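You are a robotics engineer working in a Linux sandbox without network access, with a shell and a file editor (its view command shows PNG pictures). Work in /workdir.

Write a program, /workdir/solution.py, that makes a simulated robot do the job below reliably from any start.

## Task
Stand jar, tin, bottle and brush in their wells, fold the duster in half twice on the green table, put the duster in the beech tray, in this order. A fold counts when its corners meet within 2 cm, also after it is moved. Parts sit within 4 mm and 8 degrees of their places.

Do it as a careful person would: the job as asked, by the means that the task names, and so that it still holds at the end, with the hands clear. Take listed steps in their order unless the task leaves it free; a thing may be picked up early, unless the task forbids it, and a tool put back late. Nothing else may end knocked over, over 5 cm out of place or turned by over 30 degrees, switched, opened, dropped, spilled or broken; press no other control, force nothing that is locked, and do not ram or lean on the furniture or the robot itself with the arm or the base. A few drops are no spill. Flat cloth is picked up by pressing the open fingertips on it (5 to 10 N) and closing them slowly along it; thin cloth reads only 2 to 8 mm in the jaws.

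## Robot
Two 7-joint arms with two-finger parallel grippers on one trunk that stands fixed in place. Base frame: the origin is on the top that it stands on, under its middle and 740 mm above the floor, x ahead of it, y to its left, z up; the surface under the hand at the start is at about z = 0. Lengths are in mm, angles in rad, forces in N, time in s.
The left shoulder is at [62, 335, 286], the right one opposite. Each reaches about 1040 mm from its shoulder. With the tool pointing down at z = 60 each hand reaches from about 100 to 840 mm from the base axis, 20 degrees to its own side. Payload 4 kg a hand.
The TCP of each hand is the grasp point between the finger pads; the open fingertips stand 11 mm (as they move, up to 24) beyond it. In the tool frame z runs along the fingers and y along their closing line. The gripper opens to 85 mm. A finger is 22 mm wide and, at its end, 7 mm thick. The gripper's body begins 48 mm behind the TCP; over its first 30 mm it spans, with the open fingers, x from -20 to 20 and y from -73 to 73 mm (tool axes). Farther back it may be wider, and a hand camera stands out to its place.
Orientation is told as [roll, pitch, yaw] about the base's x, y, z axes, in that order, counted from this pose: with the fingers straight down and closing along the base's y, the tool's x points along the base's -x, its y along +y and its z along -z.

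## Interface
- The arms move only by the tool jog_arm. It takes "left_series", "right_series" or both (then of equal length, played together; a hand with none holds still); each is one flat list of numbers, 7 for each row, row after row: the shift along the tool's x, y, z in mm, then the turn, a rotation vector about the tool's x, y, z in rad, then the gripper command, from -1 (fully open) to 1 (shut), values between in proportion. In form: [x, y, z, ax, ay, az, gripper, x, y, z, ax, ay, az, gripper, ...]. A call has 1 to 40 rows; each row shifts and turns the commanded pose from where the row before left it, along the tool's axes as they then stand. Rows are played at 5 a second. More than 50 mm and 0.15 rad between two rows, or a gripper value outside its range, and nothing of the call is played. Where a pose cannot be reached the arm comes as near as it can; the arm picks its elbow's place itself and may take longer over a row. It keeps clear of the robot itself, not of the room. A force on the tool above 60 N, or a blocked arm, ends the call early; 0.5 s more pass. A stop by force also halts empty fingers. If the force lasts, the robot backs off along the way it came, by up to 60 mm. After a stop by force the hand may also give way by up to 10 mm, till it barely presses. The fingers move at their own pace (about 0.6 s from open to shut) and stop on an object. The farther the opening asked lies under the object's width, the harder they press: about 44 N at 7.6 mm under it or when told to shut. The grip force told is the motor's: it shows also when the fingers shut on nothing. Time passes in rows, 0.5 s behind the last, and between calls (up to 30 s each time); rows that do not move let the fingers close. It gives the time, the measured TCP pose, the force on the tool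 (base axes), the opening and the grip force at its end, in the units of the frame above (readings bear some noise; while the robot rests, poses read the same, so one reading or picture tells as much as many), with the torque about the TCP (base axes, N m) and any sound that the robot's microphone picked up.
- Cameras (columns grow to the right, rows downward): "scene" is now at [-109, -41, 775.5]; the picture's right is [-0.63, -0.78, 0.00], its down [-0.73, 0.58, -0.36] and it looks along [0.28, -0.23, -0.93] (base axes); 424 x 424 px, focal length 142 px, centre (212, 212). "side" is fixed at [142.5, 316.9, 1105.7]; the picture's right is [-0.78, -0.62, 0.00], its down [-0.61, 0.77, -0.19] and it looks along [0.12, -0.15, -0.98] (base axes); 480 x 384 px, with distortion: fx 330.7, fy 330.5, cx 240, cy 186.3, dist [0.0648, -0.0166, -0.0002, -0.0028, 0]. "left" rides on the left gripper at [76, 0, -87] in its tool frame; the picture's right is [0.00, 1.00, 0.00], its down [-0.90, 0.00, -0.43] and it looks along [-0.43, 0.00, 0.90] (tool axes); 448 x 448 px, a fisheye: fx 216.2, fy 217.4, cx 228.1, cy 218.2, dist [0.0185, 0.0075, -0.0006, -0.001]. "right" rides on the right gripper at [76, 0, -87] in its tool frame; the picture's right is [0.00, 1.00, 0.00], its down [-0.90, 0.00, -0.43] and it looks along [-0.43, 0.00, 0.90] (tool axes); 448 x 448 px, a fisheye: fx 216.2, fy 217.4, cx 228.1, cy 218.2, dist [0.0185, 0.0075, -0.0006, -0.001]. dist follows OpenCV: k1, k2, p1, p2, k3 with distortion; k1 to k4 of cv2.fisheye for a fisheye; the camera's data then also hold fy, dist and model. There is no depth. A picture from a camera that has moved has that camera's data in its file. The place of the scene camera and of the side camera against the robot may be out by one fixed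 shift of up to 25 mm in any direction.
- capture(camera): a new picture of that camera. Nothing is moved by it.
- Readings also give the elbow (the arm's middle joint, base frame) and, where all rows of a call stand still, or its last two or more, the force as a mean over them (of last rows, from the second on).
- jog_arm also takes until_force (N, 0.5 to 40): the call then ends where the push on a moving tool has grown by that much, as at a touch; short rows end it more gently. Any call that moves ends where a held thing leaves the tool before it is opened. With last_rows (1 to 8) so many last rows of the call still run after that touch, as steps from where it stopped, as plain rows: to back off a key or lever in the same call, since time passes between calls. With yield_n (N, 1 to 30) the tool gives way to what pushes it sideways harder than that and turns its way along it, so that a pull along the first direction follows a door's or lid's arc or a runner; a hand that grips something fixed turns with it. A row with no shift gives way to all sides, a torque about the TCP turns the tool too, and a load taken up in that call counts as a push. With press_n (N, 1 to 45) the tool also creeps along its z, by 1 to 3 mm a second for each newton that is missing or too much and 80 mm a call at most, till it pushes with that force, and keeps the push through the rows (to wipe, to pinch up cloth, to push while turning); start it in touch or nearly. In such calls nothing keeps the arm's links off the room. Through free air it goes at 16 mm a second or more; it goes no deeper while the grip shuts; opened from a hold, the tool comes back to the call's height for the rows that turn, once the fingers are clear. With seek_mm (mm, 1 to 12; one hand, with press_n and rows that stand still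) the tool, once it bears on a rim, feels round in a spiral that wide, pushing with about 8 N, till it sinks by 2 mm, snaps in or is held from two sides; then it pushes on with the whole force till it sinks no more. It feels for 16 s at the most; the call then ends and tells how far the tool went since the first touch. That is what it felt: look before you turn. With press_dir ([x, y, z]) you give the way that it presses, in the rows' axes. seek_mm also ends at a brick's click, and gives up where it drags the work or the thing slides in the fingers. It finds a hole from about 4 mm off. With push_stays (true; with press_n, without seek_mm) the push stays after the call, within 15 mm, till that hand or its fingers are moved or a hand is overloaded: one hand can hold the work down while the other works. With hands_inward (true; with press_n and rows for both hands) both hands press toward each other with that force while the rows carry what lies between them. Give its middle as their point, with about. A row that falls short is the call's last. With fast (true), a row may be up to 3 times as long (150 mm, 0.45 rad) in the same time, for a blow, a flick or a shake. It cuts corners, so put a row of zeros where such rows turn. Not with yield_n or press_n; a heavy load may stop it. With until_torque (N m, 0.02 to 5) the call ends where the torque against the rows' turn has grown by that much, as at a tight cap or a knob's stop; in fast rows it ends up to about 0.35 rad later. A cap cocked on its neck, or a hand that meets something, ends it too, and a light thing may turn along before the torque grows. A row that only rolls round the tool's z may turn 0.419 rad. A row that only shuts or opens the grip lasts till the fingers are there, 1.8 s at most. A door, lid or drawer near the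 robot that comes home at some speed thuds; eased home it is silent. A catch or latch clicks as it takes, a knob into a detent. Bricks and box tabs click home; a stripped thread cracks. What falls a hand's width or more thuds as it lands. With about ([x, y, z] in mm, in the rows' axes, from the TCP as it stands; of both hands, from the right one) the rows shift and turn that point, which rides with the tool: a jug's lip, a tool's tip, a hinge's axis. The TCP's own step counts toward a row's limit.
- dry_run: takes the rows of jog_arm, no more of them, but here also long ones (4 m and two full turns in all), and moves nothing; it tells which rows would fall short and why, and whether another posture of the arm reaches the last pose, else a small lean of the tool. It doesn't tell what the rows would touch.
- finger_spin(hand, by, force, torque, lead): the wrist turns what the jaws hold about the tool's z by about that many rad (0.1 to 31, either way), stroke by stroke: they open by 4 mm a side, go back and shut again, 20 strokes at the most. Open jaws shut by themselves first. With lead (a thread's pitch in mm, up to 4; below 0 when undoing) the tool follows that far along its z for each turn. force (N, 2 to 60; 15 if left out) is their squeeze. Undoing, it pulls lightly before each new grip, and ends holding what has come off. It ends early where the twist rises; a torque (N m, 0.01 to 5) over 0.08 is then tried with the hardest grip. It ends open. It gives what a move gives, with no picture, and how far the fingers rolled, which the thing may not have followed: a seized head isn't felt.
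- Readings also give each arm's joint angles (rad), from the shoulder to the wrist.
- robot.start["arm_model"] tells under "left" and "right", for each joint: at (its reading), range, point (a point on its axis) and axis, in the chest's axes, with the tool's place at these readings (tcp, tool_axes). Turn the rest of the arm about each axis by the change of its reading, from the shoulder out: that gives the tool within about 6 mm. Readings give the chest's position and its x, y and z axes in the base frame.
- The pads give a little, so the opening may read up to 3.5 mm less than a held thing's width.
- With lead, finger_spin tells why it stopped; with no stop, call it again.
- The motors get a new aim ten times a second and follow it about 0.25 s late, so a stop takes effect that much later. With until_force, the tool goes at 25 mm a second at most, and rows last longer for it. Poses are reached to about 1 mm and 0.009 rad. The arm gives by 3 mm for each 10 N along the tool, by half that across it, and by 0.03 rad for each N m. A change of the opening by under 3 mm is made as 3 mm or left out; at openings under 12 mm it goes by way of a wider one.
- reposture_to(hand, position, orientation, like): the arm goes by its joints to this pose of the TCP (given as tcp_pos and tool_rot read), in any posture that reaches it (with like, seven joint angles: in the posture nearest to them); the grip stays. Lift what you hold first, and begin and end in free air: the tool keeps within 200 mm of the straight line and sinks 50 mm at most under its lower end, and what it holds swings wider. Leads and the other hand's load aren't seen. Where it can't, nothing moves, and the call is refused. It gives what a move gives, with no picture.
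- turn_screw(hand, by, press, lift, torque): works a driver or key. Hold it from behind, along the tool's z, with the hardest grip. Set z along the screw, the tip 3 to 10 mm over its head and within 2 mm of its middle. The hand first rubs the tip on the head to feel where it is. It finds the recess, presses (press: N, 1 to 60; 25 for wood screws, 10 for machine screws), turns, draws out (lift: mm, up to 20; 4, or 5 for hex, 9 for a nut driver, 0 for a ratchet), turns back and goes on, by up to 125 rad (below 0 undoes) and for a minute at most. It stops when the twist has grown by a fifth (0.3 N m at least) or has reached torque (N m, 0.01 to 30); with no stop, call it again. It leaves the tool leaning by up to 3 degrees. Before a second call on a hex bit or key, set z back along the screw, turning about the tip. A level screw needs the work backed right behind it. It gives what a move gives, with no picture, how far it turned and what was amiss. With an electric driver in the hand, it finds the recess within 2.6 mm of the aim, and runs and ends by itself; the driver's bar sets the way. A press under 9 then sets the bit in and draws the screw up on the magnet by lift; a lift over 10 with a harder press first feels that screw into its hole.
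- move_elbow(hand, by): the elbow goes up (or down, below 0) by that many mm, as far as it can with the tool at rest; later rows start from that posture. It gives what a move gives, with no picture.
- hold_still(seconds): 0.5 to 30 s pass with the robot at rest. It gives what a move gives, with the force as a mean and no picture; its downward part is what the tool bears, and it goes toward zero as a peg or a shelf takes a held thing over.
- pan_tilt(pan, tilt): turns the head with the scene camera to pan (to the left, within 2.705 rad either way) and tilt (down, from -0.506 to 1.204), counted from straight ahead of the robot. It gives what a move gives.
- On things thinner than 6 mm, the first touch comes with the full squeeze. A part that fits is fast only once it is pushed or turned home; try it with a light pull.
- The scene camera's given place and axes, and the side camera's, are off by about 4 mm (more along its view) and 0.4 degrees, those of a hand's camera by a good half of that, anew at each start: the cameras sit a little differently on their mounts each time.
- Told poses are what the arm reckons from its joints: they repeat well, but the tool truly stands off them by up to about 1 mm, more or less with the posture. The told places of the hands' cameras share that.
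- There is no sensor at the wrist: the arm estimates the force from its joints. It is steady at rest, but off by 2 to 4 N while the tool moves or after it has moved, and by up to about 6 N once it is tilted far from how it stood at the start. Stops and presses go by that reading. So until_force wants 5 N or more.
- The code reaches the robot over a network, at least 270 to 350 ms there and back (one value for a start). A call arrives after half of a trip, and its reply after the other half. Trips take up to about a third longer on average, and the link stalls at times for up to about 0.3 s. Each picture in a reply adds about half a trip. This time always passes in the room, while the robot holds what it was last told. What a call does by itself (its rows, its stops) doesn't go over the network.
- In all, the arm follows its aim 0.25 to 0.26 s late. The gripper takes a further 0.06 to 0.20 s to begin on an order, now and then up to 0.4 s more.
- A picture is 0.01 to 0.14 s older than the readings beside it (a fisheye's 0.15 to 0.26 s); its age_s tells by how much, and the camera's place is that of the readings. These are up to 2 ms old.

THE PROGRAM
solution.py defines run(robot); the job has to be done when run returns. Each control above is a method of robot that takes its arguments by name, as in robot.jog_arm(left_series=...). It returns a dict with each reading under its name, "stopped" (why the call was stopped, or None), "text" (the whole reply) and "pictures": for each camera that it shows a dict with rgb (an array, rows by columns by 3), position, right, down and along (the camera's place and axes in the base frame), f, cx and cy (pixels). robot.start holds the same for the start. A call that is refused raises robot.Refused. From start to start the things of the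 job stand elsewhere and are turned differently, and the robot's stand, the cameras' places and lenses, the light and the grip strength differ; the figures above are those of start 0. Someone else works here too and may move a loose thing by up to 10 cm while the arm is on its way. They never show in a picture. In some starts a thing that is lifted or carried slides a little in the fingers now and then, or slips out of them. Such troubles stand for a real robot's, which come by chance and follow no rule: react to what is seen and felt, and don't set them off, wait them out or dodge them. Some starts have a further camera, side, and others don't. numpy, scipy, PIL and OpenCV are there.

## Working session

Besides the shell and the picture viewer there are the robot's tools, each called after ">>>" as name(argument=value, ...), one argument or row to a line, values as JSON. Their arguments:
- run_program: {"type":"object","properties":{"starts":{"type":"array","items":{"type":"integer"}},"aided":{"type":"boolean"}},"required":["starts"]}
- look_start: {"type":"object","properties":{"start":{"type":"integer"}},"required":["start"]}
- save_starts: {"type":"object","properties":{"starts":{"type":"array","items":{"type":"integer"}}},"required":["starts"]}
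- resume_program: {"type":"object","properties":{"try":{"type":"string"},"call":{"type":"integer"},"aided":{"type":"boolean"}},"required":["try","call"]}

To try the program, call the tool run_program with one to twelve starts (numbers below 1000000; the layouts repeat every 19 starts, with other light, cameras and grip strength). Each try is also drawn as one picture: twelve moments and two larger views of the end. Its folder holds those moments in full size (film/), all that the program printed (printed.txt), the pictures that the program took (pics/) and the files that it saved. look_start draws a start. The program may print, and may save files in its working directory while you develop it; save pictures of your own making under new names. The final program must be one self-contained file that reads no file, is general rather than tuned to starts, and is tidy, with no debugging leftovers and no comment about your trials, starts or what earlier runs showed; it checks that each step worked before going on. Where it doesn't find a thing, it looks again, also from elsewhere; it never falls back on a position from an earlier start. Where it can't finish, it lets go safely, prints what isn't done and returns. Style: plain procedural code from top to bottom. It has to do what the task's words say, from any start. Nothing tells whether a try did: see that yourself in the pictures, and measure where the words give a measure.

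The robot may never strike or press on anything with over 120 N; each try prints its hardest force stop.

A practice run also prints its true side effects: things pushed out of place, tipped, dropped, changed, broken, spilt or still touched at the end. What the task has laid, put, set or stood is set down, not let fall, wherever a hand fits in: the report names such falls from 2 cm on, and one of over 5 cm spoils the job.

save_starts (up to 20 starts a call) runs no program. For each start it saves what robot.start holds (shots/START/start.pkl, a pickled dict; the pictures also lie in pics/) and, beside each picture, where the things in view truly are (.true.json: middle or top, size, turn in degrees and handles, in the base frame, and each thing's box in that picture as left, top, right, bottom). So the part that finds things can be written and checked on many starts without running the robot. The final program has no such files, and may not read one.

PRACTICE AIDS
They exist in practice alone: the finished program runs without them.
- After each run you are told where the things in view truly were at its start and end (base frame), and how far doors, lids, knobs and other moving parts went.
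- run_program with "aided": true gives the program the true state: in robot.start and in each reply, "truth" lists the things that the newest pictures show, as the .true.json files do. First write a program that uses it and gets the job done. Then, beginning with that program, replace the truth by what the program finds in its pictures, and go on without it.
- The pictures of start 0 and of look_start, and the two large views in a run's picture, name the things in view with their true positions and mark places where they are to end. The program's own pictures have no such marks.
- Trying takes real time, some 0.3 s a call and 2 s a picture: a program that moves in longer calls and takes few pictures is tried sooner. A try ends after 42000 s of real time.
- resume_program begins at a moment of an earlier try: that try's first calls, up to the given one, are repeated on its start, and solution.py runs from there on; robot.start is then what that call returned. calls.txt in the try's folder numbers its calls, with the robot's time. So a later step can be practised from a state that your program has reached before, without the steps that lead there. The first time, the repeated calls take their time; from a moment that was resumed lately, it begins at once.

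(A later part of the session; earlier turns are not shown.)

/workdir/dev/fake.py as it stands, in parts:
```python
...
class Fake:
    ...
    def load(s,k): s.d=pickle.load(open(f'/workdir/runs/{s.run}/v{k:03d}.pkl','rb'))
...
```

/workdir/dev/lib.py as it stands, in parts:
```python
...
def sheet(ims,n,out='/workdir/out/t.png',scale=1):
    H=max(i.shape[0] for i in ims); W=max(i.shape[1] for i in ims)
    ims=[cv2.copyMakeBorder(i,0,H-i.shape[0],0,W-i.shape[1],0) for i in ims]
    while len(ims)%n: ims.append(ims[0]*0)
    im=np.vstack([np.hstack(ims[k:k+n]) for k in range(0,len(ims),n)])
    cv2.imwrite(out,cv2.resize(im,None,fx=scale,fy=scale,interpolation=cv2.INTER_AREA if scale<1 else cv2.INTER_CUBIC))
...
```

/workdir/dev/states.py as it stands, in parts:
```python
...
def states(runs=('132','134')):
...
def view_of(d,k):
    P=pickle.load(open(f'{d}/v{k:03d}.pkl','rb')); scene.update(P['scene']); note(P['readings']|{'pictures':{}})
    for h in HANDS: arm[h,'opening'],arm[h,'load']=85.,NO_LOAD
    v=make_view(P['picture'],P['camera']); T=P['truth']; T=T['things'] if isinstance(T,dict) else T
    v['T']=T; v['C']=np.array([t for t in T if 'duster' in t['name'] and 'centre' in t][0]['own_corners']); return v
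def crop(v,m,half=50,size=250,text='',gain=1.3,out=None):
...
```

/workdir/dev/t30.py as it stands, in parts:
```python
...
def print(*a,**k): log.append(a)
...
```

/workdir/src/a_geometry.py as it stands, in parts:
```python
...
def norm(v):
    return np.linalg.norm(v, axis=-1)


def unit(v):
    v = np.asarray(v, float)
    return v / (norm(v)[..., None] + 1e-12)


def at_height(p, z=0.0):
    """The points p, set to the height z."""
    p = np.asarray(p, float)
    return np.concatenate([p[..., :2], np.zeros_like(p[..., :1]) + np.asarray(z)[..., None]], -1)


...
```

```bash
cd /workdir && cat > dev/seq.py <<'E'
import sys,glob,re
for d in sorted(glob.glob(f'/workdir/runs/{sys.argv[1]}_*')):
    out=[];cur=None
    for l in open(d+'/log.txt'):
        if l.startswith('sight'):
            m=re.match(r'sight v(\d+) t=(\d+) area ([\d.]+)',l); cur=dict(v=int(m[1]),t=int(m[2]),a=float(m[3]),tips=[],act='',lines=0); out.append(cur)
        elif cur is None: continue
        elif l.startswith('tip'): cur['tips'].append(float(l.split()[-1]))
        elif l.startswith('line'): cur['lines']+=1
        elif l.startswith('hang'): cur['act']+='H'
        elif l.startswith('fold plan'): cur['act']+='p'
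        elif l.startswith('stow'): cur['act']+='C'
        elif l.startswith('pair'):
            s=int(l.split()[2]); cur['act']+='X' if s==330 else 'F' if s>250 else 'S' if s>135 or cur['a']>.6 or cur['a']<.43 else '2'
        elif l.startswith('Looking'): cur['act']+='!'
    print(d[-2:],int(d[-2:])%19,' '.join(f"{round(c['a']*100)}"+(f"[{sum(t>27 for t in c['tips'])}{sum(t>24 for t in c['tips'])}{len(c['tips'])}]" if c['a']>.8 else '')+c['act'] for c in out))
E
python dev/seq.py 134; python dev/seq.py 132
```

```text
83 7 19H 42X 57S 44S 35H 45X 54X 46S 90[123]S 93[233]S 93[344]S 99[444]pF 51 51S 96[344]pF 51 51X 67S 41S 23H 32X 64S 84[000]
86 10 16H 25X 38S 40S 40H 42S 87[222]S 94[223]S 94[122]S 80S 79S 89[233]S 60S 91[333]S 75S 91[111]S 94[111]S 94[333]pF! 90[344]pF 502! 45S 46X 54S 51X 49S 96[000]
87 11 18H 43S 61S 91[122]S 96[344]S 94[223]S 98[334]S 94[333]S 98[444]pF 522 27C 27C 27C 27! 27H 33S 29X 25X 35H 27X 44X 71S 92[333]S 92[233]S 91[233]S 93[233]S 89[233]S 97[000]
88 12 20H 33X 59S 94[333]S 97[333]S 93[334]S 93[333]S 97[333]S 98[334]S 98[344]pF 512! 46S 47X 62S 80S 97[333]S 99[444]pF 512 27C 27C 26C 26 24H 31X 57S 97[444]pF 512 26 27
89 13 14H 36X 53S 95[444]pF 52 52S 40X 39X 40S 88[333]S 97[444]pF 52 52S 95[333]S 95[333]S 94[444]pF 512 26C 26C 26C 26C! 26C! 26C! 26! 26H 43X 85[333]S 99[000]
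90 14 19H 25X 29X 56S 65S 78S 90[223]S 84[113]S 90[112]S 95[223]S 94[233]S 87[123]S 93[233]S 91[222]S 92[222]S 92[233]S 78S 20S 53H 48X 58S 83[333]S 70S 94[000]
91 15 16X 46X 56S 93[122]S 97[344]S 96[233]S 94[233]S 97[244]S 90[223]S 99[344]pF 512 27C 26! 26H 35X 46S 61S 97[333]S 95[223]S 99[344]S 96[333]S 78S 76S 73S 96[000]
92 16 19H 37X 45S 95[444]S 93[222]S 96[333]S 94[333]S 95[122]S 95[333]S 95[333]pF 502 27C 32 32H 26H 22H 49S 85[555]S 99[334]S 97[444]S 98[344]S 98[334]S 97[334]S 98[334]pF 52 52S! 91[000]
93 17 22H! 21H 35X 31S 60S 76S 80S 96[222]S 95[223]S 94[333]S 96[444]pF 512 27C 27C 26C 22 24H 46S 462 80S 96[234]S 93[233]S 95[334]S 96[244]S 96[224]S 96[224]S 96[234]pF 522 27C 27 28
94 18 20H 39X 62S 92[222]S 98[444]pF 512! 48S 83[222]S 91[333]S 94[233]S 98[333]S 81[111]S 98[334]S 96[224]S 98[444]pF 522 27C 32 36H 45X 33X 45S 84[111]S 96[333]S 90[000]
95 0 17H 23X 66S 81[222]S 92[333]S 92[444]pF 502 27C 27! 27H 34X 51S 92[444]S 94[444]S 97[112]S 96[333]S 96[111]S 98[333]S 98[113]S 95[233]S 97[113]S 98[334]pF 50 50S 85[122]S 86[223]S 97[223]S 93[000]
96 1 19H 29S 63S 95[333]S 97[234]S 94[333]S 96[333]S 96[444]pF 512 27C 26C 24! 25! 25! 24! 24! 25! 25! 24 24H 48S 53S 71S 90[333]S 96[333]S 94[334]S 97[444]pF 512 27C 27C 26C 26C 27 28H 40X 47
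73 16 20H 42S 45H 19H 48X 38H 44S 31X 62S 84[000]S 98[000]pF 52 52S! 88[000]S 97[000]pF 502 30 31H 39
74 17 22H 41S 95[000]pF 52S 27C 26 26H! 19H 22H 36X 51S 72S 96[000]pF 512 30 30H 49S 39X 42S 45X 63
75 18 20H 39X 53S 90[000]S 93[000]pF 51 51S! 49S 89[000]S 90[000]pF 512 28 29H 40X 70S 94[000]pF 522 27C 26 26H 40
76 0 17H 40X 46X 67S 78S 86[000]S 95[000]pF 502 29 29H 35S 30X 29X 36S 77S 93[000]S 91[000]pF 51 51S 89[000]S 95[000]
77 1 19H 29X 40S 93[000]pF 512 28 28H 492 74S 66S 87[000]S 96[000]pF 51 52S 93[000]pF 52 52S 95[000]pF 51 51S 86[000]S 93[000]pF 50 50
78 2 16H 32X 92[000]S 95[000]pF 52 53S 96[000]pF 52 52S 97[000]pF 522 33 33S 27X 602 79
79 3 18H 47X 50S 51S 87[000]S 95[000]pF 52 52S 95[000]S 93[000]pF 51 52S 87[000]S 86[000]S 96[000]pF 522 27C 27 27H 34X 61
80 4 20H 26S 65S 98[000]pF 512 31 31H 36S 91[000]pS 96[000]pF 502 27C 26 26H 40X 48X 47
81 5 24H! 21H 29X 65S 96[000]pF 52 52S 42X 59S 57S 88[000]S 94[000]pF 522 29 30H 32S 32X 53S 50X 90[000]S 90[000]
82 6 27X 29S 70S 84[000]S 91[000]S 94[000]S 98[000]pF 522 27C 27 27H 18H 22H 29X 38X 65S 98[000]pF 522 26C 26 26
84 8 15H 39S 90[000]pF 502 27C 25 25H 50S 41X 47S 67S 84[000]S 91[000]pF 50 51S 47X 53S 80S 92[000]S 94[000]pF 51 51
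85 9 21H 45X 44X 52H 33X 30S 38X 60S 91[000]pF 512 27C 26 26H 38X 33H 48X 48S 81[000]S 78
```

```bash
cd /workdir && cat > dev/tr2.py <<'E'
import sys,glob,re,json,numpy as np,collections
rows=[]
for d in sorted(glob.glob('/workdir/runs/134_*')):
    out=[];cur=None
    for l in open(d+'/log.txt'):
        if l.startswith('sight'):
            m=re.match(r'sight v(\d+) t=(\d+) area ([\d.]+)',l); cur=dict(d=d,v=int(m[1]),a=float(m[3]),tips=[],pair=None); out.append(cur)
        elif cur is None: continue
        elif l.startswith('   true'): cur['C']=np.array(json.loads(l[8:l.index(']]')+2]))
        elif l.startswith('tip'):
            x=[float(v) for v in re.findall(r'-?[\d.]+',l)]; cur['tips'].append((np.array(x[:2]),x[-1]))
        elif l.startswith('pair') and cur['pair'] is None:
            cur['span']=int(l.split()[2]); cur['pair']=np.array(json.loads(l[l.index('[['):l.index(']]')+2]))
    for c in out:
        c['T']=np.zeros(4)
        for p,t in c['tips']:
            if 'C' in c:
                D=np.linalg.norm(c['C'][:,:2]-p,axis=1)
                if D.min()<50: c['T'][np.argmin(D)]=t
    for a,b in zip(out,out[1:]):
        if a['a']>.8 and b['a']>.8 and a['pair'] is not None and a['span']<250 and len(b['tips']):
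            D=np.linalg.norm(a['C'][:,None,:2]-a['pair'][None,:,:2],axis=-1).min(1); near=np.argsort(D)[:2]
            for i in range(4): rows.append((i,i in near,a['T'][i],b['T'][i],a['d'],a['v'],b['v']))
cl=lambda t:'sharp' if t>27 else 'blunt' if t>0 else 'none'
for weak in (0,1):
  for near in (True,False):
    for s in ('sharp','blunt','none'):
        c=collections.Counter(cl(r[3]) for r in rows if r[0]%2==weak and r[1]==near and cl(r[2])==s)
        print('corner13' if weak else 'corner02','near' if near else 'far ',s,'->',[c[k] for k in ('sharp','blunt','none')])
import pickle; pickle.dump(rows,open('/workdir/out/tr2.pkl','wb'))
E
python dev/tr2.py
```

```text
corner02 near sharp -> [63, 5, 11]
corner02 near blunt -> [1, 3, 1]
corner02 near none -> [5, 3, 2]
corner02 far  sharp -> [65, 0, 2]
corner02 far  blunt -> [7, 0, 1]
corner02 far  none -> [18, 0, 1]
corner13 near sharp -> [20, 9, 14]
corner13 near blunt -> [1, 20, 4]
corner13 near none -> [4, 5, 17]
corner13 far  sharp -> [23, 2, 3]
corner13 far  blunt -> [12, 11, 2]
corner13 far  none -> [22, 7, 12]
```

```bash
cd /workdir && cat > dev/tr3.py <<'E'
exec(open('/workdir/dev/states.py').read())
rows=pickle.load(open('/workdir/out/tr2.pkl','rb'))
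rows=[r for r in rows if r[1] and r[2]>27 and r[3]<27]; print(len(rows)); ims=[]
for i,near,ta,tb,d,va,vb in rows[:36]:
    v=view_of(d,vb); C=v['C']; m=C.mean(0); j=[k for k in range(4) if k!=i]
    D=[r for r in pickle.load(open('/workdir/out/tr2.pkl','rb')) if r[4]==d and r[5]==va]; nr=[r[0] for r in D if r[1]]; fr=[r[0] for r in D if not r[1]]
    way=unit(at_height(C[nr].mean(0)-C[fr].mean(0)))
    v['C']=C[[i]]
    ims.append(crop(v,at_height(C[i]*.9+m*.1),75,200,f'{d[-2:]} v{vb} c{i} {tb:.0f} z{C[i,2]:.0f}',1.1,way))
sheet(ims,8)
E
python dev/tr3.py
```

```text
38
```

View /workdir/out/t.png

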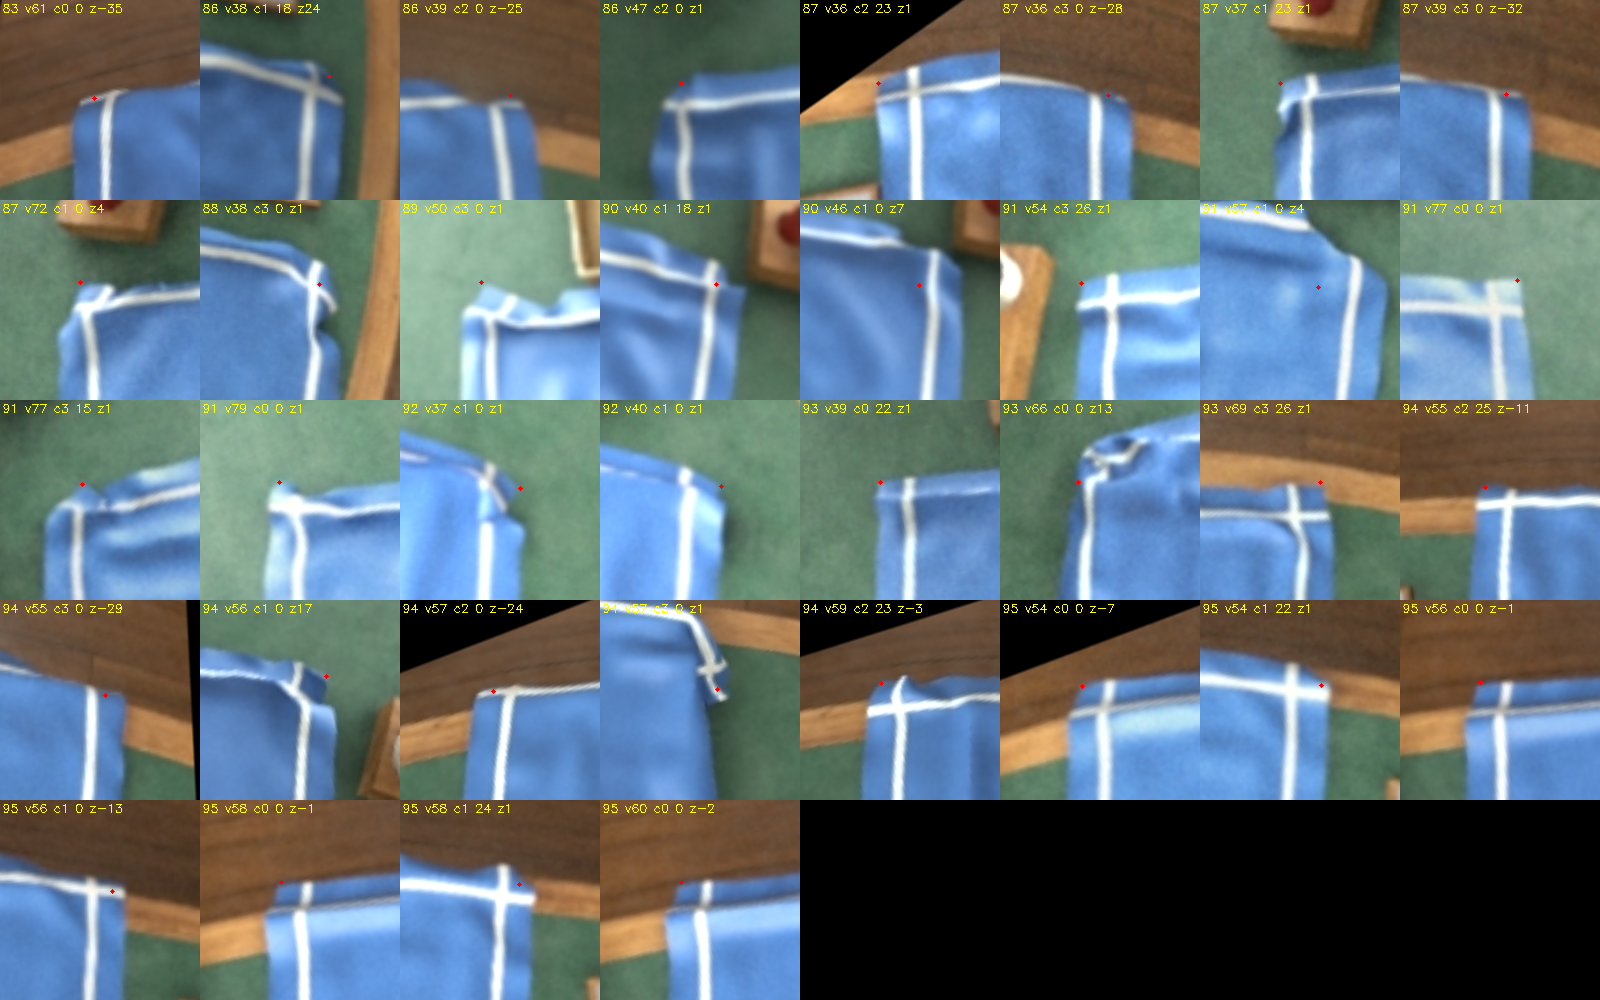

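```bash
cd /workdir && python - <<'E'
import re
L=[l.split() for l in open('runs/134_start88/calls.txt')]
T=[(int(l[0]),float(l[1]),l[3]) for l in L if l[0].isdigit()]
s=''
for a,b in zip(T,T[1:]):
    if 380<b[1]<900: s+=(f'{b[1]-a[1]:.1f}'+{'jog_arm':'','capture':'C\n','move_elbow':'e'}.get(b[2],b[2]))+' '
print(s)
E
cat src/e_survey.py | sed -n 1,260p
```

```text
3.5 2.8 4.8 2.9 1.0 2.3 7.6 2.4 0.3C
 5.8 8.2 1.5e 4.3 2.2 1.2 2.1 17.8 1.4 3.8 5.1 6.0 3.6 1.5 2.8 1.3e 9.0 1.0 3.0 2.5e 0.3C
 5.8 8.0 2.7 1.1 1.2 2.0 8.4 1.5 3.1 4.4 5.8 2.9 1.2 6.5 4.3 0.4C
 8.6 6.4 1.2 1.4 2.1 13.0 1.4 1.5 2.0 8.5 2.0 2.9 3.6 5.8 2.8 1.3 6.5 2.4 0.3C
 9.9 1.5e 6.6 2.1 1.3 2.4 4.0 1.4 3.0 3.9 6.6 3.0 1.4 7.5 4.3 0.3C
 7.3 7.6 1.1e 1.2 1.4 2.0 4.6 1.6 3.7 4.4 6.0 2.9 1.2 6.7 2.5 2.1e 0.3C
 7.2 6.6 1.3 1.3 2.0 13.2 1.4 3.2 4.2 6.0 3.5 1.2 4.7 6.7 3.1 2.2e 0.3C
 5.5 3.4e 7.3 1.2 1.9 2.1 13.4 1.7 3.8 3.6 7.8 3.1 1.2 6.4 2.4 0.3C
 8.2 1.6e 5.8 5.1 1.4e 1.5 2.0 


# ---------------------------------------------------------------- the table and what stands on it

TABLE_SIZE, TABLE_BORDER = (1400.0, 800.0), 25.0
HOLDER_SIZE, HOLDER_TOP, WELL_FLOOR = (205.0, 68.0), 28.0, 8.0
BOARD_SIZE, BOARD_TOP = (210.0, 100.0), 8.0
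TRAY_SIZE, TRAY_TOP, TRAY_FLOOR = (205.0, 205.0), 26.0, 4.0

# The four things from foot to top, as bands: (height at its start, at its end, radius at its start, at its end, colour).
BANDS = {"jar": [(0, 41, 23, 23, "pale"), (41, 54, 22, 22, "black")],
         "tin": [(0, 19, 19, 19, "yellow"), (19, 43, 19, 19, "pale"), (43, 60, 19, 19, "yellow"), (60, 69, 18, 18, "pale")],
         "bottle": [(0, 18, 15, 15, "amber"), (18, 46, 15, 15, "pale"), (46, 56, 15, 15, "amber"),
                    (56, 68, 15, 8, "amber"), (68, 84, 9, 9, "black")],
         "brush": [(0, 52, 11, 11, "red"), (52, 63, 9, 9, None), (63, 84, 9, 12, "pale"), (84, 90, 12, 10, "pale")]}
RADIUS = {name: bands[0][2] for name, bands in BANDS.items()}
HEIGHT = {name: bands[-1][1] for name, bands in BANDS.items()}
WELL_AT = {"jar": -69.9, "tin": -14.7, "bottle": 33.8, "brush": 77.2}


def find_table(views, angles):
    """Fit the table's felt into the views."""
    length, width = np.array(TABLE_SIZE) - 2 * TABLE_BORDER
    points = grid((0, 0), 1300, 10)
    felt, wood = seen_from_above(views, points, "felt", "wood")
    score, middle, angle = best_match([felt - wood], points, lambda a, b: [inside(a, b, length, width, 10)], 790, angles)
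    if score < 0.3:
        raise Trouble("the green table is not in view")
    scene["table"] = middle, angle, *TABLE_SIZE


def keep_box(name, match, size, height, least):
    score, middle, angle = match
    if score < least:
        raise Trouble(f"the {name} is not in view")
    scene["solids"][name] = (at_height(middle), angle, *size), height


def move_holder(middle, angle):
    """Note the holder's place, and that of the things in it."""
    filled = [name for name in BANDS if in_well(name)]
    scene["solids"]["holder"] = (at_height(middle), angle, *HOLDER_SIZE), HOLDER_TOP
    for name in filled:
        keep_item(name, well_of(name), UP)


def find_holder(views, middle, half):
    """Find the holder: a wooden bar with four dark wells, with felt round it."""
    def areas(along, beside):
        wells = sum(np.clip((RADIUS[name] - np.hypot(along - at, beside)) / 3 + 0.5, 0, 1) for name, at in WELL_AT.items())
        top = inside(along, beside, *HOLDER_SIZE)
        return top - wells, wells, inside(along, beside, *np.add(HOLDER_SIZE, 30)) - top

    points = grid(middle, half, 3, HOLDER_TOP)
    felt, wood, dark = seen_from_above(views, points, "felt", "wood", "dark")
    filled = any(in_well(name) for name in BANDS)
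    angles = scene["solids"]["holder"][0][1] + np.radians(np.arange(-40, 41, 4)) if filled else np.radians(np.arange(0, 360, 4))
    score, middle, angle = best_match([wood * (1 - dark), dark * (1 - felt), felt], points, areas, 130, angles)
    if score < (0.4 if filled else 0.5):
        raise Trouble("the holder is not in view")
    move_holder(middle, angle)


def find_board(views, middle, half):
    """Find the board: a pale top with a narrow wooden rim."""
    def areas(along, beside):
        top, whole = inside(along, beside, *np.subtract(BOARD_SIZE, 10)), inside(along, beside, *BOARD_SIZE)
        return top, whole - top, inside(along, beside, *np.add(BOARD_SIZE, 24)) - whole

    points = grid(middle, half, 3, BOARD_TOP)
    felt, wood, pale = seen_from_above(views, points, "felt", "wood", "pale")
    match = best_match([pale - felt, wood, felt], points, areas, 135, np.radians(np.arange(0, 180, 3)))
    keep_box("board", match, BOARD_SIZE, BOARD_TOP, 0.4)


def find_tray(views, middle, half):
    """Find the tray: a square of light wood with felt, the duster or the table's border round it."""
    def areas(along, beside):
        whole = inside(along, beside, *TRAY_SIZE)
        return whole, inside(along, beside, *np.add(TRAY_SIZE, 24)) - whole

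    points = grid(middle, half, 3, TRAY_TOP - 6)
    felt, wood, pale, dark, blue = seen_from_above(views, points, "felt", "wood", "pale", "dark", "blue")
    depth = -box_distance(points, scene["table"])
    maps = np.minimum(wood + pale, 1) * (1 - dark) - felt, np.where(depth < TABLE_BORDER + 10, 0.7, np.minimum(felt + blue, 1))
    match = best_match(maps, points, areas, 165, np.radians(np.arange(0, 90, 2)), depth > 70)
    keep_box("tray", match, TRAY_SIZE, TRAY_TOP, 0.55)


def largest_part(mask):
    labels, count = ndimage.label(mask)
    return labels == 1 + np.argmax(np.bincount(labels.ravel(), minlength=count + 2)[1:])


def find_duster(views, middle, half):
    """Find the box that holds the duster: the largest blue patch on the table."""
    points = grid(middle, half, 5, 15)
    blue = (seen_from_above(views, points, "blue")[0] > 0.5) & (box_distance(points, scene["table"]) < 0)
    blue = largest_part(ndimage.binary_closing(blue & (feet_gap(points) > 5), iterations=3))
    if blue.sum() < 200:
        raise Trouble("the duster is not in view")
    centre, size, degrees = cv2.minAreaRect(points[blue][:, :2].astype(np.float32))
    scene["solids"]["duster"] = (at_height(centre), math.radians(degrees), *size), 80.0


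def well_of(name):
    middle, angle = scene["solids"]["holder"][0][:2]
    return at_height(middle + heading(angle) * WELL_AT[name], WELL_FLOOR)


def fit_holder(view, reach=8.0, rise=False):
    """Fit the holder's rim and its empty wells to a close view. Gives the contrast, the middle of its top and its angle."""
    box = scene["solids"]["holder"][0]
    edges = [circle_edges(at_height(well_of(name), HOLDER_TOP), UP, RADIUS[name] + 1) for name in BANDS if not in_well(name)]
    middle = at_height(box[0], HOLDER_TOP)
    contrast, shift, angle = snap(view, np.concatenate(edges + [box_edges(box, HOLDER_TOP)]), middle, reach, reach / 130, rise)
    return contrast, middle + shift, box[1] + angle


def ground(points, margin=0.0):
    """The height of what a thing would rest on at these points, leaving the wells aside."""
    under = [box_distance(points, scene["solids"][name][0]) < margin for name in ("holder", "board", "tray")]
    return np.select(under, [HOLDER_TOP, BOARD_TOP, TRAY_FLOOR], 0.0)


def lying_foot(name, middles, axis):
    """The middle of the thing's foot when it lies along the axis with its middle over these points."""
    under = [ground(middles + axis * s * HEIGHT[name]) for s in (-0.35, 0, 0.35)]
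    return at_height(middles, np.maximum(under[1], (under[0] + under[2]) / 2) + RADIUS[name]) - axis * HEIGHT[name] / 2


def in_well(name):
    return name in scene and scene[name][1][2] > 0.9 and norm((scene[name][0] - well_of(name))[:2]) < 7


def keep_item(name, foot, axis):
    """Note where a thing stands or lies: the middle of its foot, and the way to its top."""
    scene[name] = foot, axis
    width, lying = 2 * RADIUS[name], axis[2] < 0.5
    box = foot + axis * HEIGHT[name] / 2, angle_of(axis), HEIGHT[name] if lying else width, width
    scene["solids"][name] = box, foot[2] + (RADIUS[name] if lying else HEIGHT[name])


def item_scores(name, views, feet, axis):
    """How well (0 to 1) the views show the thing's colours on it and not beside it, were its foot at these places."""
    bands = [band for band in BANDS[name] if band[4]]
    totals, weights = ({band[4]: 0.0 for band in bands} for _ in range(2))
    top, top_radius = feet + axis * HEIGHT[name], bands[-1][3]
    for view in views:
        way = view["position"] - (feet + top) / 2
        along = unit(way) @ axis
        toward = unit(unit(way) - axis * along[:, None])
        side = np.cross(axis, toward)
        spokes = np.array([toward + side, toward * 1.4, toward - side]) / 1.4
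        beyond = top + 7 * axis - toward * (top_radius + 5) * along[:, None]
        patches = [([top + spokes * top_radius * s for s in (-0.7, 0.7)],
                    [beyond, top + side * (top_radius + 6), top - side * (top_radius + 6)],
                    bands[-1][4], np.maximum(along, 0) ** 2)]
        for low, high, wide, narrow, colour in bands:
            on = [feet + axis * (low + (high - low) * s) + spokes * (wide + (narrow - wide) * s) for s in (0.25, 0.75)]
            off = [feet + axis * (low + high) / 2 + side * (wide + 6) * s for s in (-1, 1)] + [beyond] * (high == HEIGHT[name])
            patches.append((on, off, colour, (1 - along ** 2) * (high - low) / 20))
        for on, off, colour, size in patches:
            on = np.concatenate(on)
            pixels = project(view, on)
            weight = sample(view["free"], pixels) * size * (400 / norm(way)) ** 4
            weight *= (on[..., 2] > HOLDER_TOP) | (box_distance(on, scene["solids"]["holder"][0]) > 0)
            spill = sample(view[colour], project(view, off)).mean(0)
            totals[colour] += np.sum(sample(view[colour], pixels) * weight, 0) * (1 - 0.6 * spill)
            weights[colour] += np.sum(weight, 0)
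    return np.prod([totals[colour] / (weights[colour] + 0.2) + 0.01 for colour in totals], 0) ** (1 / len(totals))


def find_item(name, views, middle, half):
    """Find one of the four things, standing or lying."""
    points = grid(middle, half, 4).reshape(-1, 3)
    points = points[(box_distance(points, scene["table"]) < 10) & (feet_gap(points) > 15)]
    for other in BANDS:
        if other != name and other in scene:
            points = points[box_distance(points, scene["solids"][other][0]) > 0]
    feet = at_height(points, np.where(norm((points - well_of(name))[:, :2]) < 12, WELL_FLOOR, ground(points, 6.0)))
    scores = item_scores(name, views, feet, UP)
    best = scores.max(), feet[np.argmax(scores)], UP
    middles = feet + UP * RADIUS[name]
    likely = np.prod(seen_from_above(views, middles, *{band[4] for band in BANDS[name] if band[4]}, spread=7), 0)
    middles = middles[np.argsort(-likely)[:600]]
    for axis in heading(np.radians(np.arange(0, 360, 10))):
        feet = lying_foot(name, middles, axis)
        scores = item_scores(name, views, feet, axis)
        if scores.max() > best[0]:
            best = scores.max(), feet[np.argmax(scores)], axis
    if best[0] < 0.3:
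        raise Trouble(f"the {name} is not in view")
    keep_item(name, *best[1:])
    return best[0]


def fit_item(name, view, reach=8.0):
    """Fit the thing's outline and bands to a close view. Gives the contrast, its foot and its axis."""
    foot, axis = scene[name]
    heights, radii = np.array([[band[:2], band[2:4]] for band in BANDS[name]], float).transpose(1, 0, 2).reshape(2, -1)
    middle = foot + axis * HEIGHT[name] / 2
    edges = [circle_edges(foot + axis * z, axis, r) for z, r in sorted(set(zip(heights, radii)))]
    side = np.cross(axis, unit(middle - view["position"]))
    if norm(side) > 0.35:
        edges += [[(foot + axis * z + sign * unit(side) * np.interp(z, heights, radii), axis)
                   for z in np.arange(2, HEIGHT[name], 3)] for sign in (-1, 1)]
    edges = np.concatenate(edges)
    sight = edges[:, :1] + unit(view["position"] - edges[:, :1]) * np.arange(2, 100, 2)[:, None] - foot
    hidden = norm(np.cross(sight, axis)) < np.interp(sight @ axis, heights, radii, left=0, right=0) - 0.3
    sunk = (edges[:, 0, 2] < HOLDER_TOP) & (box_distance(edges[:, 0], scene["solids"]["holder"][0]) < 0)
    contrast, shift, angle = snap(view, edges[~hidden.any(1) & ~sunk], middle, reach, 0.25 * (axis[2] < 0.5))
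    axis = turn(UP * angle) @ axis
    return contrast, middle + shift - axis * HEIGHT[name] / 2, axis


def sweep_table():
    """Pictures of all of the table that the hands can reach."""
    views = []
    for hand in HANDS:
        outermost = to_polar(hand, scene["park"][hand])[0]
        for bearing in np.linspace(-SIDE[hand] * 0.9, min(1.3, abs(outermost)) * SIDE[hand], 3):
            pose = from_polar(hand, [bearing, 370, 400, -0.15, 0, 0])
            if box_distance(pose[0], scene["table"]) < 60:
                go(hand, pose, opening=85.0)
                views.append(capture(hand))
    return views


def survey():
    """Find everything on the table."""
    views = sweep_table()
    find_table(views, scene["table"][1] + np.radians(np.arange(-3, 3.1, 0.75)))
    middle = scene["table"][0]
    for find in (find_holder, find_board, find_tray, find_duster):
        find(views, middle, 750)
    board = scene["solids"]["board"][0][0]
    for hand in HANDS[::-1]:
        views.append(look_at(board + UP * 30, 320, slant=0.55, side=angle_of(SHOULDER[hand] - board)))
    loose = [name for name in ("tin", "brush", "jar", "bottle") if not in_well(name)]
    for name in loose:
        scene.pop(name, None)
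    for name in loose:
        find_item(name, views, middle, 750)
        scene[name, "views"] = views


def begin(robot):
    """Take in the state at the start and bring both arms to their parks."""
    arm.clear()
    scene.clear()
    arm["robot"], scene["solids"] = robot, {}
    note(robot.start)
    for hand in HANDS:
        arm[hand, "opening"], arm[hand, "load"], arm[hand, "missed"] = 85.0, NO_LOAD, []
    views = [make_view(picture, camera) for camera, picture in robot.start["pictures"].items() if camera != "side"]
    find_table(views, np.radians(np.arange(0, 180, 1.5)))
    choose_parks()
    for hand in sorted(HANDS, key=lambda h: -SIDE[h] * pose_of(h)[0][1]):
        reposture(hand, scene["park"][hand])
```

```bash
cd /workdir && cat src/f_items.py; sed -n 1,12p src/a_geometry.py; ls src
```

```text
# ---------------------------------------------------------------- jar, tin, bottle and brush

UPRIGHT = turn(np.arange(24)[:, None] * np.pi / 12 * UP)
CARRYING_STEP = 15.0


def look_at_holder(hand, spin=None):
    """Look straight down on the holder and fit it. Gives the view, the middle of its top and its angle."""
    for _ in range(3):
        middle = at_height(scene["solids"]["holder"][0][0], HOLDER_TOP)
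        view = look_at(middle, 240, [hand], spin=spin)
        contrast, found, angle = fit_holder(view, rise=True)
        print("holder", round(contrast, 2), (found - middle).round(1))  # DEBUG
        if contrast > 0.9 and abs(found[2] - HOLDER_TOP) < 12:
            move_holder(found, angle)
            return view, found, angle
        find_holder([view], middle, 270)
    raise Trouble("the holder cannot be made out")


def calibrate(hand):
    """Find how the hand's camera sits on its mount, from two opposite views of the holder."""
    if (hand, "mount") in scene:
        return
    looks = [look_at_holder(hand, spin) for spin in (-1.4, 1.4)]
    terms = [np.c_[view["tool"], -np.eye(3, 2)] for view, _, _ in looks] + [0.05 * np.eye(3, 5)]
    targets = [UP * HOLDER_TOP - found for _, found, _ in looks] + [np.zeros(3)]
    solution = np.linalg.lstsq(np.concatenate(terms), np.concatenate(targets), rcond=None)[0]
    print("mount", hand, solution.round(1))  # DEBUG
    if norm(solution[:3]) > 12:
        raise Trouble("the two views of the holder do not agree")
    scene[hand, "mount"] = solution[:3]
    move_holder(solution[3:], looks[0][2] + wrap(looks[1][2] - looks[0][2]) / 2)


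def item_hull(name, grip):
    """Points round the thing in the tool's frame, when it is held with this grip."""
    points = [circle_edges(UP * z, UP, RADIUS[name])[::3, 0] for z in (0, HEIGHT[name] / 2, HEIGHT[name])]
    return (np.concatenate(points) - grip[0]) @ grip[1]


def lying_frames(axes, sign):
    """The frames of a lying thing: x up or down, z toward its top."""
    return np.stack([sign * UP + 0 * axes, sign * np.cross(axes, UP), axes], -1)


def grips_of(name, leans):
    """Ways to take the thing as it is: the tool's pose in the thing's own frame, the frames it may count in, a cost."""
    axis, radius = scene[name][1], RADIUS[name]
    if axis[2] > 0.5:
        return [(tip_pose(UP * (27 + 11 * abs(pitch)), tool_axes(0.0, (pitch, 0, 0)), 2 * radius), UPRIGHT, 2 * abs(pitch))
                for pitch in (0.0, -0.2, 0.2, -0.4, 0.4)]
    return [(tip_pose(np.array([-sign * (radius - spare - 11 * math.sin(abs(lean))), 0, 0.43 * HEIGHT[name]]),
                      tool_axes(0.0, (sign * (np.pi / 2 - lean), 0, 0)), 2 * radius),
             lying_frames(axis[None], sign), 0.3 * abs(lean - np.mean(leans)) + (spare - 3) / 10)
            for sign in (-1, 1) for lean in leans for spare in (3, 8, 11) if spare + 5 * abs(lean) < radius]


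def grip_pose(foot, frames, grip):
    return foot + frames @ grip[0], frames @ grip[1]


def grip_cost(hand, name, poses, opening):
    """How hard it is to stand at these poses round the thing with the fingers this far open."""
    points = in_base(poses, hand_hull(opening))
    spin = wrap(facing_of(poses[1]) - angle_of(poses[0] - SHOULDER[hand]))
    return (pose_cost(hand, poses) + tight(things_gap(points, (name, "board", "holder")), 3, 16) + 0.02 * spin ** 2
            + tight(things_gap(points, set(scene["solids"]) - {"board", "holder"}), 0.5, 3)
            + tight(points[..., 16:, 2].min(-1), 5, 15))


def free_spots(name):
    """Places on the felt with room round them, from which a hand can take the thing on to its well."""
    spots = grid(scene[name][0], 400, 40).reshape(-1, 3)
    spots = spots[(things_gap(spots[:, None], (name,)) > 80) & (ground(spots) == 0)
                  & (box_distance(spots, scene["table"]) < -90) & (feet_gap(spots) > 110)]
    costs = []
    for hand in HANDS:
        ends = np.concatenate([spots, well_of(name)[None]]) + UP * 50
        cost = pose_cost(hand, (ends, tool_axes(angle_of(ends - SHOULDER[hand]))))
        costs.append(cost[:-1] + cost[-1])
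    costs = np.min(costs, 0) + norm(spots - scene[name][0]) / 1500
    return [(spots[index], costs[index]) for index in np.argsort(costs)[:25]]


def plan_move(name, hands, goals, lying=False):
    """The easiest way to take the thing and stand or lay it on one of the goals (place, cost)."""
    best = {"cost": np.inf}
    for hand in hands:
        for grip, frames, extra in grips_of(name, np.arange(-0.4, 0.41, 0.2) if lying else np.arange(0.4, 1.11, 0.1)):
            takes = grip_pose(scene[name][0], frames, grip)
            take_costs = grip_cost(hand, name, takes, 2 * RADIUS[name] + 22) + extra + 0.1 * ((hand, "mount") not in scene)
            take = np.argmin(take_costs)
            for place, place_cost in goals:
                if take_costs[take] + place_cost >= best["cost"]:
                    break
                foot, ends = place, UPRIGHT
                if lying:
                    axis = across(unit(at_height(place - SHOULDER[hand]))) * SIDE[hand]
                    foot, ends = lying_foot(name, place, axis), lying_frames(axis[None], frames[0, 2, 0])
                put_costs = grip_cost(hand, name, grip_pose(foot, ends, grip), 2 * RADIUS[name] + 14)
                if take_costs[take] + place_cost + put_costs.min() < best["cost"]:
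                    best = dict(cost=take_costs[take] + place_cost + put_costs.min(), hand=hand, grip=grip, foot=foot,
                                take=(takes[0][take], takes[1][take]), frame=ends[np.argmin(put_costs)])
    return best


def well_cost(name):
    """How hard the standing thing's well is to get at, with the best hand and grip."""
    return min(extra + grip_cost(hand, name, grip_pose(well_of(name), frames, grip), 2 * RADIUS[name] + 14).min()
               for hand in HANDS for grip, frames, extra in grips_of(name, ()))


def plan_for(name, hands=HANDS):
    """Into the well if that can be done; else upright onto the felt; else laid so that it can be set upright next."""
    standing = scene[name][1][2] > 0.5
    plans = [dict(plan_move(name, hands, [(well_of(name), 0.0)]), to_well=True)] if standing else []
    if not standing or plans[0]["cost"] > 1:
        detour = 1 + well_cost(name) if standing else 0
        plans.append(plan_move(name, hands, [(spot, cost + detour) for spot, cost in free_spots(name)]))
    if not standing and plans[0]["cost"] > 1.2:
        plans.append(plan_move(name, hands, [(spot, cost + 1) for spot, cost in free_spots(name)], lying=True))
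    return min(plans, key=lambda option: option["cost"])


def nudge_item(name, hand):
    """Push a lying thing along its axis, with shut fingers, until there is room round it."""
    foot, axis = scene[name]
    middle, options = foot + axis * HEIGHT[name] / 2, []
    for way, aside, length in itertools.product((axis, -axis), (-5, 0, 5), range(30, 181, 15)):
        first = at_height(middle - way * (HEIGHT[name] / 2 + 18) + across(way) * aside, BOARD_TOP + 4)
        tips = first + way * np.linspace(0, length + 18, 10)[:, None]
        end = middle + way * (length + np.linspace(-0.5, 0.5, 5)[:, None] * HEIGHT[name])
        room = min(things_gap(at_height(end, HOLDER_TOP / 2), (name,)), feet_gap(end).min() - 60, -box_distance(end, scene["table"]).max())
        for quarter in range(4):
            poses = tip_pose(tips, tool_axes(np.full(len(tips), angle_of(way) + quarter * np.pi / 2)), 8.0)
            cost = grip_cost(hand, name, poses, 8.0).max() + tight(room - RADIUS[name], 15, 30) + length / 300 + abs(aside) / 50
            options.append((cost, list(zip(*poses))))
    cost, poses = min(options, key=lambda option: option[0])
    print("nudge", name, round(cost, 2), poses[0][0].round(), poses[-1][0].round())  # DEBUG
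    if cost > 4 or axis[2] > 0.5:
        raise Trouble(f"no hand can get at the {name}")
    go(hand, shifted(poses[0], UP * 90), opening=8.0)
    if move(hand, poses[0], until_force=8):
        move(hand, poses[-1], until_force=8)
    move(hand, shifted(pose_of(hand), UP * 110))
    scene["surveyed"] = False


def look_at_item(name, hand):
    """Look straight down on the thing and note exactly where it is."""
    foot, axis = scene[name]
    middle = foot + axis * HEIGHT[name] / 2
    view = look_at(at_height(middle, scene["solids"][name][1]), 210, [hand])
    score = find_item(name, scene[name, "views"] + [view], middle, 24)
    contrast, foot, axis = fit_item(name, view)
    print("top", name, round(score, 2), round(contrast, 2), (foot + axis * HEIGHT[name] / 2).round(1), axis.round(2))  # DEBUG
    if contrast < 0.4:
        raise Trouble(f"the {name} is not where it was")
    keep_item(name, foot, axis)


def pick_item(name, plan):
    """Take the thing, after a last look at it from between the fingers."""
    hand, take, width = plan["hand"], plan["take"], 2 * RADIUS[name]
    standing = scene[name][1][2] > 0.5
    go(hand, shifted(take, -take[1][:, 2] * (HEIGHT[name] - 10 if standing else 60)), opening=min(width + 36, 85.0))
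    view = capture(hand)
    contrast, foot, axis = fit_item(name, view)
    score = item_scores(name, [view], foot[None], axis)[0]
    print("near", name, round(score, 2), round(contrast, 2), (foot - scene[name][0]).round(1))  # DEBUG
    if contrast + score < (1.1 if standing else 0.7) or norm(np.cross(foot - scene[name][0], axis)) > 6.5:
        raise Trouble(f"the {name} is not where it was")
    if not move(hand, take, opening=width + 22, until_force=8):
        if norm(pose_of(hand)[0] - take[0]) > 7:
            raise Trouble(f"the fingers met something on their way to the {name}")
        move(hand, shifted(pose_of(hand), UP * 2))
    set_opening(hand, width - 8, 3)
    print("held", name, opening_of(hand), arm["readings"][hand + "_finger_force"])  # DEBUG
    if abs(opening_of(hand) - width + 1) > 4:
        raise Trouble(f"the {name} is not in the fingers")
    arm[hand, "load"] = item_hull(name, plan["grip"])
    del scene["solids"][name], scene[name]


def check_hold(name, hand):
    if opening_of(hand) < 2 * RADIUS[name] - 5.5:
        raise Trouble(f"the {name} has slipped out of the fingers")


def foot_height(plan):
    """How high the foot of the held thing is."""
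    position, axes = pose_of(plan["hand"])
    return (position - axes @ plan["grip"][1].T @ plan["grip"][0])[2]


def release_item(name, hand, foot, axis):
    """Let go of the thing and rise clear of it."""
    set_opening(hand, 2 * RADIUS[name] + 14, 2)
    arm[hand, "load"] = NO_LOAD
    keep_item(name, foot, axis)
    move(hand, shifted(pose_of(hand), UP * HEIGHT[name]))


def set_on_felt(name, plan):
    hand, put = plan["hand"], grip_pose(plan["foot"], plan["frame"], plan["grip"])
    go(hand, shifted(put, UP * 25), lowest=put[0][2] + 25, step=CARRYING_STEP)
    check_hold(name, hand)
    move(hand, shifted(put, -UP * 6), until_force=5)
    print("stood", round(foot_height(plan), 1))  # DEBUG
    release_item(name, hand, plan["foot"], plan["frame"][:, 2])


def stand_in_well(name, plan):
    """Lower the held thing into its well, feeling for the well if it meets the rim."""
    hand = plan["hand"]
    for attempt in range(4):
        before = scene["solids"]["holder"][0][0]
        confirmed = attempt > 0 and norm((look_at_holder(hand)[1] - before)[:2]) < 4
        frames = turn(UP * scene["solids"]["holder"][0][1]) @ UPRIGHT
        puts = grip_pose(well_of(name), frames, plan["grip"])
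        inward = unit(at_height(scene["solids"]["holder"][0][0] - well_of(name)))
        frame = frames[np.argmin(grip_cost(hand, name, puts, 2 * RADIUS[name] + 14) - 0.15 * frames[..., 0] @ inward)]
        over = shifted(grip_pose(well_of(name), frame, plan["grip"]), UP * 42)
        go(hand, over, lowest=over[0][2], step=CARRYING_STEP)
        check_hold(name, hand)
        contrast, middle, _ = fit_holder(capture(hand), 4.0)
        shift = norm((middle - scene["solids"]["holder"][0][0])[:2])
        print("over", name, round(contrast, 2), (middle - scene["solids"]["holder"][0][0]).round(1))  # DEBUG
        if (contrast < 0.6 or shift > 3) and not confirmed:
            continue
        move(hand, shifted(over, -UP * 48), until_force=7)
        height = foot_height(plan)
        print("down", round(height, 1), arm["readings"][hand + "_contact_force"])  # DEBUG
        if height > HOLDER_TOP - 5:
            move(hand, *[pose_of(hand)] * 3, press_n=10, seek_mm=5, press_dir=(-UP @ pose_of(hand)[1]).tolist())
            print("seek", round(foot_height(plan), 1), arm["readings"][hand + "_contact_force"])  # DEBUG
        elif height > WELL_FLOOR + 2:
            move(hand, shifted(pose_of(hand), UP * (WELL_FLOOR - 4 - height)), until_force=10)
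        check_hold(name, hand)
        if foot_height(plan) < max(HOLDER_TOP - 10, height - 12):
            release_item(name, hand, well_of(name), UP)
            return
        move(hand, over)
    raise Trouble(f"the {name} does not go into its well")


def check_well(name, hand):
    """Look whether the thing stands in its well."""
    view = look_at_holder(hand)[0]
    contrast, foot, _ = fit_item(name, view)
    print("well", name, round(contrast, 2), (foot - well_of(name)).round(1))  # DEBUG
    if contrast < 0.4 or norm(foot - well_of(name)) > 6.5:
        del scene[name]
        raise Trouble(f"the {name} is not seen in its well")


def move_item(name):
    """Take the thing one step on: into its well, upright onto the felt, or out of a tight place."""
    hand = plan_for(name)["hand"]
    calibrate(hand)
    look_at_item(name, hand)
    plan = plan_for(name, [hand])
    print("plan", name, hand, round(plan["cost"], 2), plan.get("to_well"), lean_of(plan["take"][1]).round(2))  # DEBUG
    if plan["cost"] > 4:
        nudge_item(name, hand)
    elif plan.get("to_well"):
        pick_item(name, plan)
        stand_in_well(name, plan)
        check_well(name, hand)
    else:
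        pick_item(name, plan)
        set_on_felt(name, plan)
        scene[name, "views"] = [look_at(scene["solids"][name][0][0], 280, [hand], slant=0.55)]


def free_hands():
    """Set down what the hands hold, open them and lift them clear."""
    for hand in HANDS:
        if arm[hand, "opening"] < 50 and opening_of(hand) > 0.5:
            if len(arm[hand, "load"]) and opening_of(hand) > arm[hand, "opening"] + 2.5:
                points = in_base(pose_of(hand), np.concatenate([arm[hand, "load"], hand_hull(60)]))
                shifts = grid((0, 0), 160, 20).reshape(-1, 3)
                lowered = points - UP * points[:, 2].min() + shifts[:, None]
                clear = (things_gap(lowered) > 10) & (box_distance(lowered[:, 0], scene["table"]) < -50)
                move(hand, shifted(pose_of(hand), UP * max(0, 110 - points[:, 2].min())))
                move(hand, shifted(pose_of(hand), shifts[np.argmin(norm(shifts) + 1000 * ~clear)]))
            move(hand, shifted(pose_of(hand), -UP * max(pose_of(hand)[0][2] - 24, 0)), until_force=6)
        arm[hand, "load"] = NO_LOAD
        if arm[hand, "opening"] < 85:
            set_opening(hand, min(opening_of(hand) + 20, 85.0), 2)
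        if pose_of(hand)[0][2] < 150:
            move(hand, (at_height(pose_of(hand)[0], 160), pose_of(hand)[1]))


def stand_in_wells():
    """Stand the four things in their wells, in their order."""
    failures = 0
    for _ in range(24):
        try:
            if not scene.get("surveyed"):
                survey()
                scene["surveyed"] = True
            waiting = [name for name in BANDS if not in_well(name)]
            if not waiting:
                return
            move_item(waiting[0])
        except Trouble as trouble:
            failures, scene["surveyed"] = failures + 1, False
            print(f"Looking again: {trouble}.")
            free_hands()
            if failures > 8:
                break
    raise Trouble("not all four things could be stood in their wells")
"""Stand four things in their wells, fold the duster twice and lay it in the tray.

Lengths are in mm, angles in rad, places in the robot's base frame.
A pose is a pair: the TCP and the matrix of the tool's axes.
"""
import itertools
import math

import cv2
import numpy as np
from scipy import ndimage
from scipy.optimize import least_squares, minimize
a_geometry.py
b_model.py
c_motion.py
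d_vision.py
e_survey.py
f_items.py
g_duster_sight.py
h_duster_moves.py
i_stow.py
j_duster.py
```

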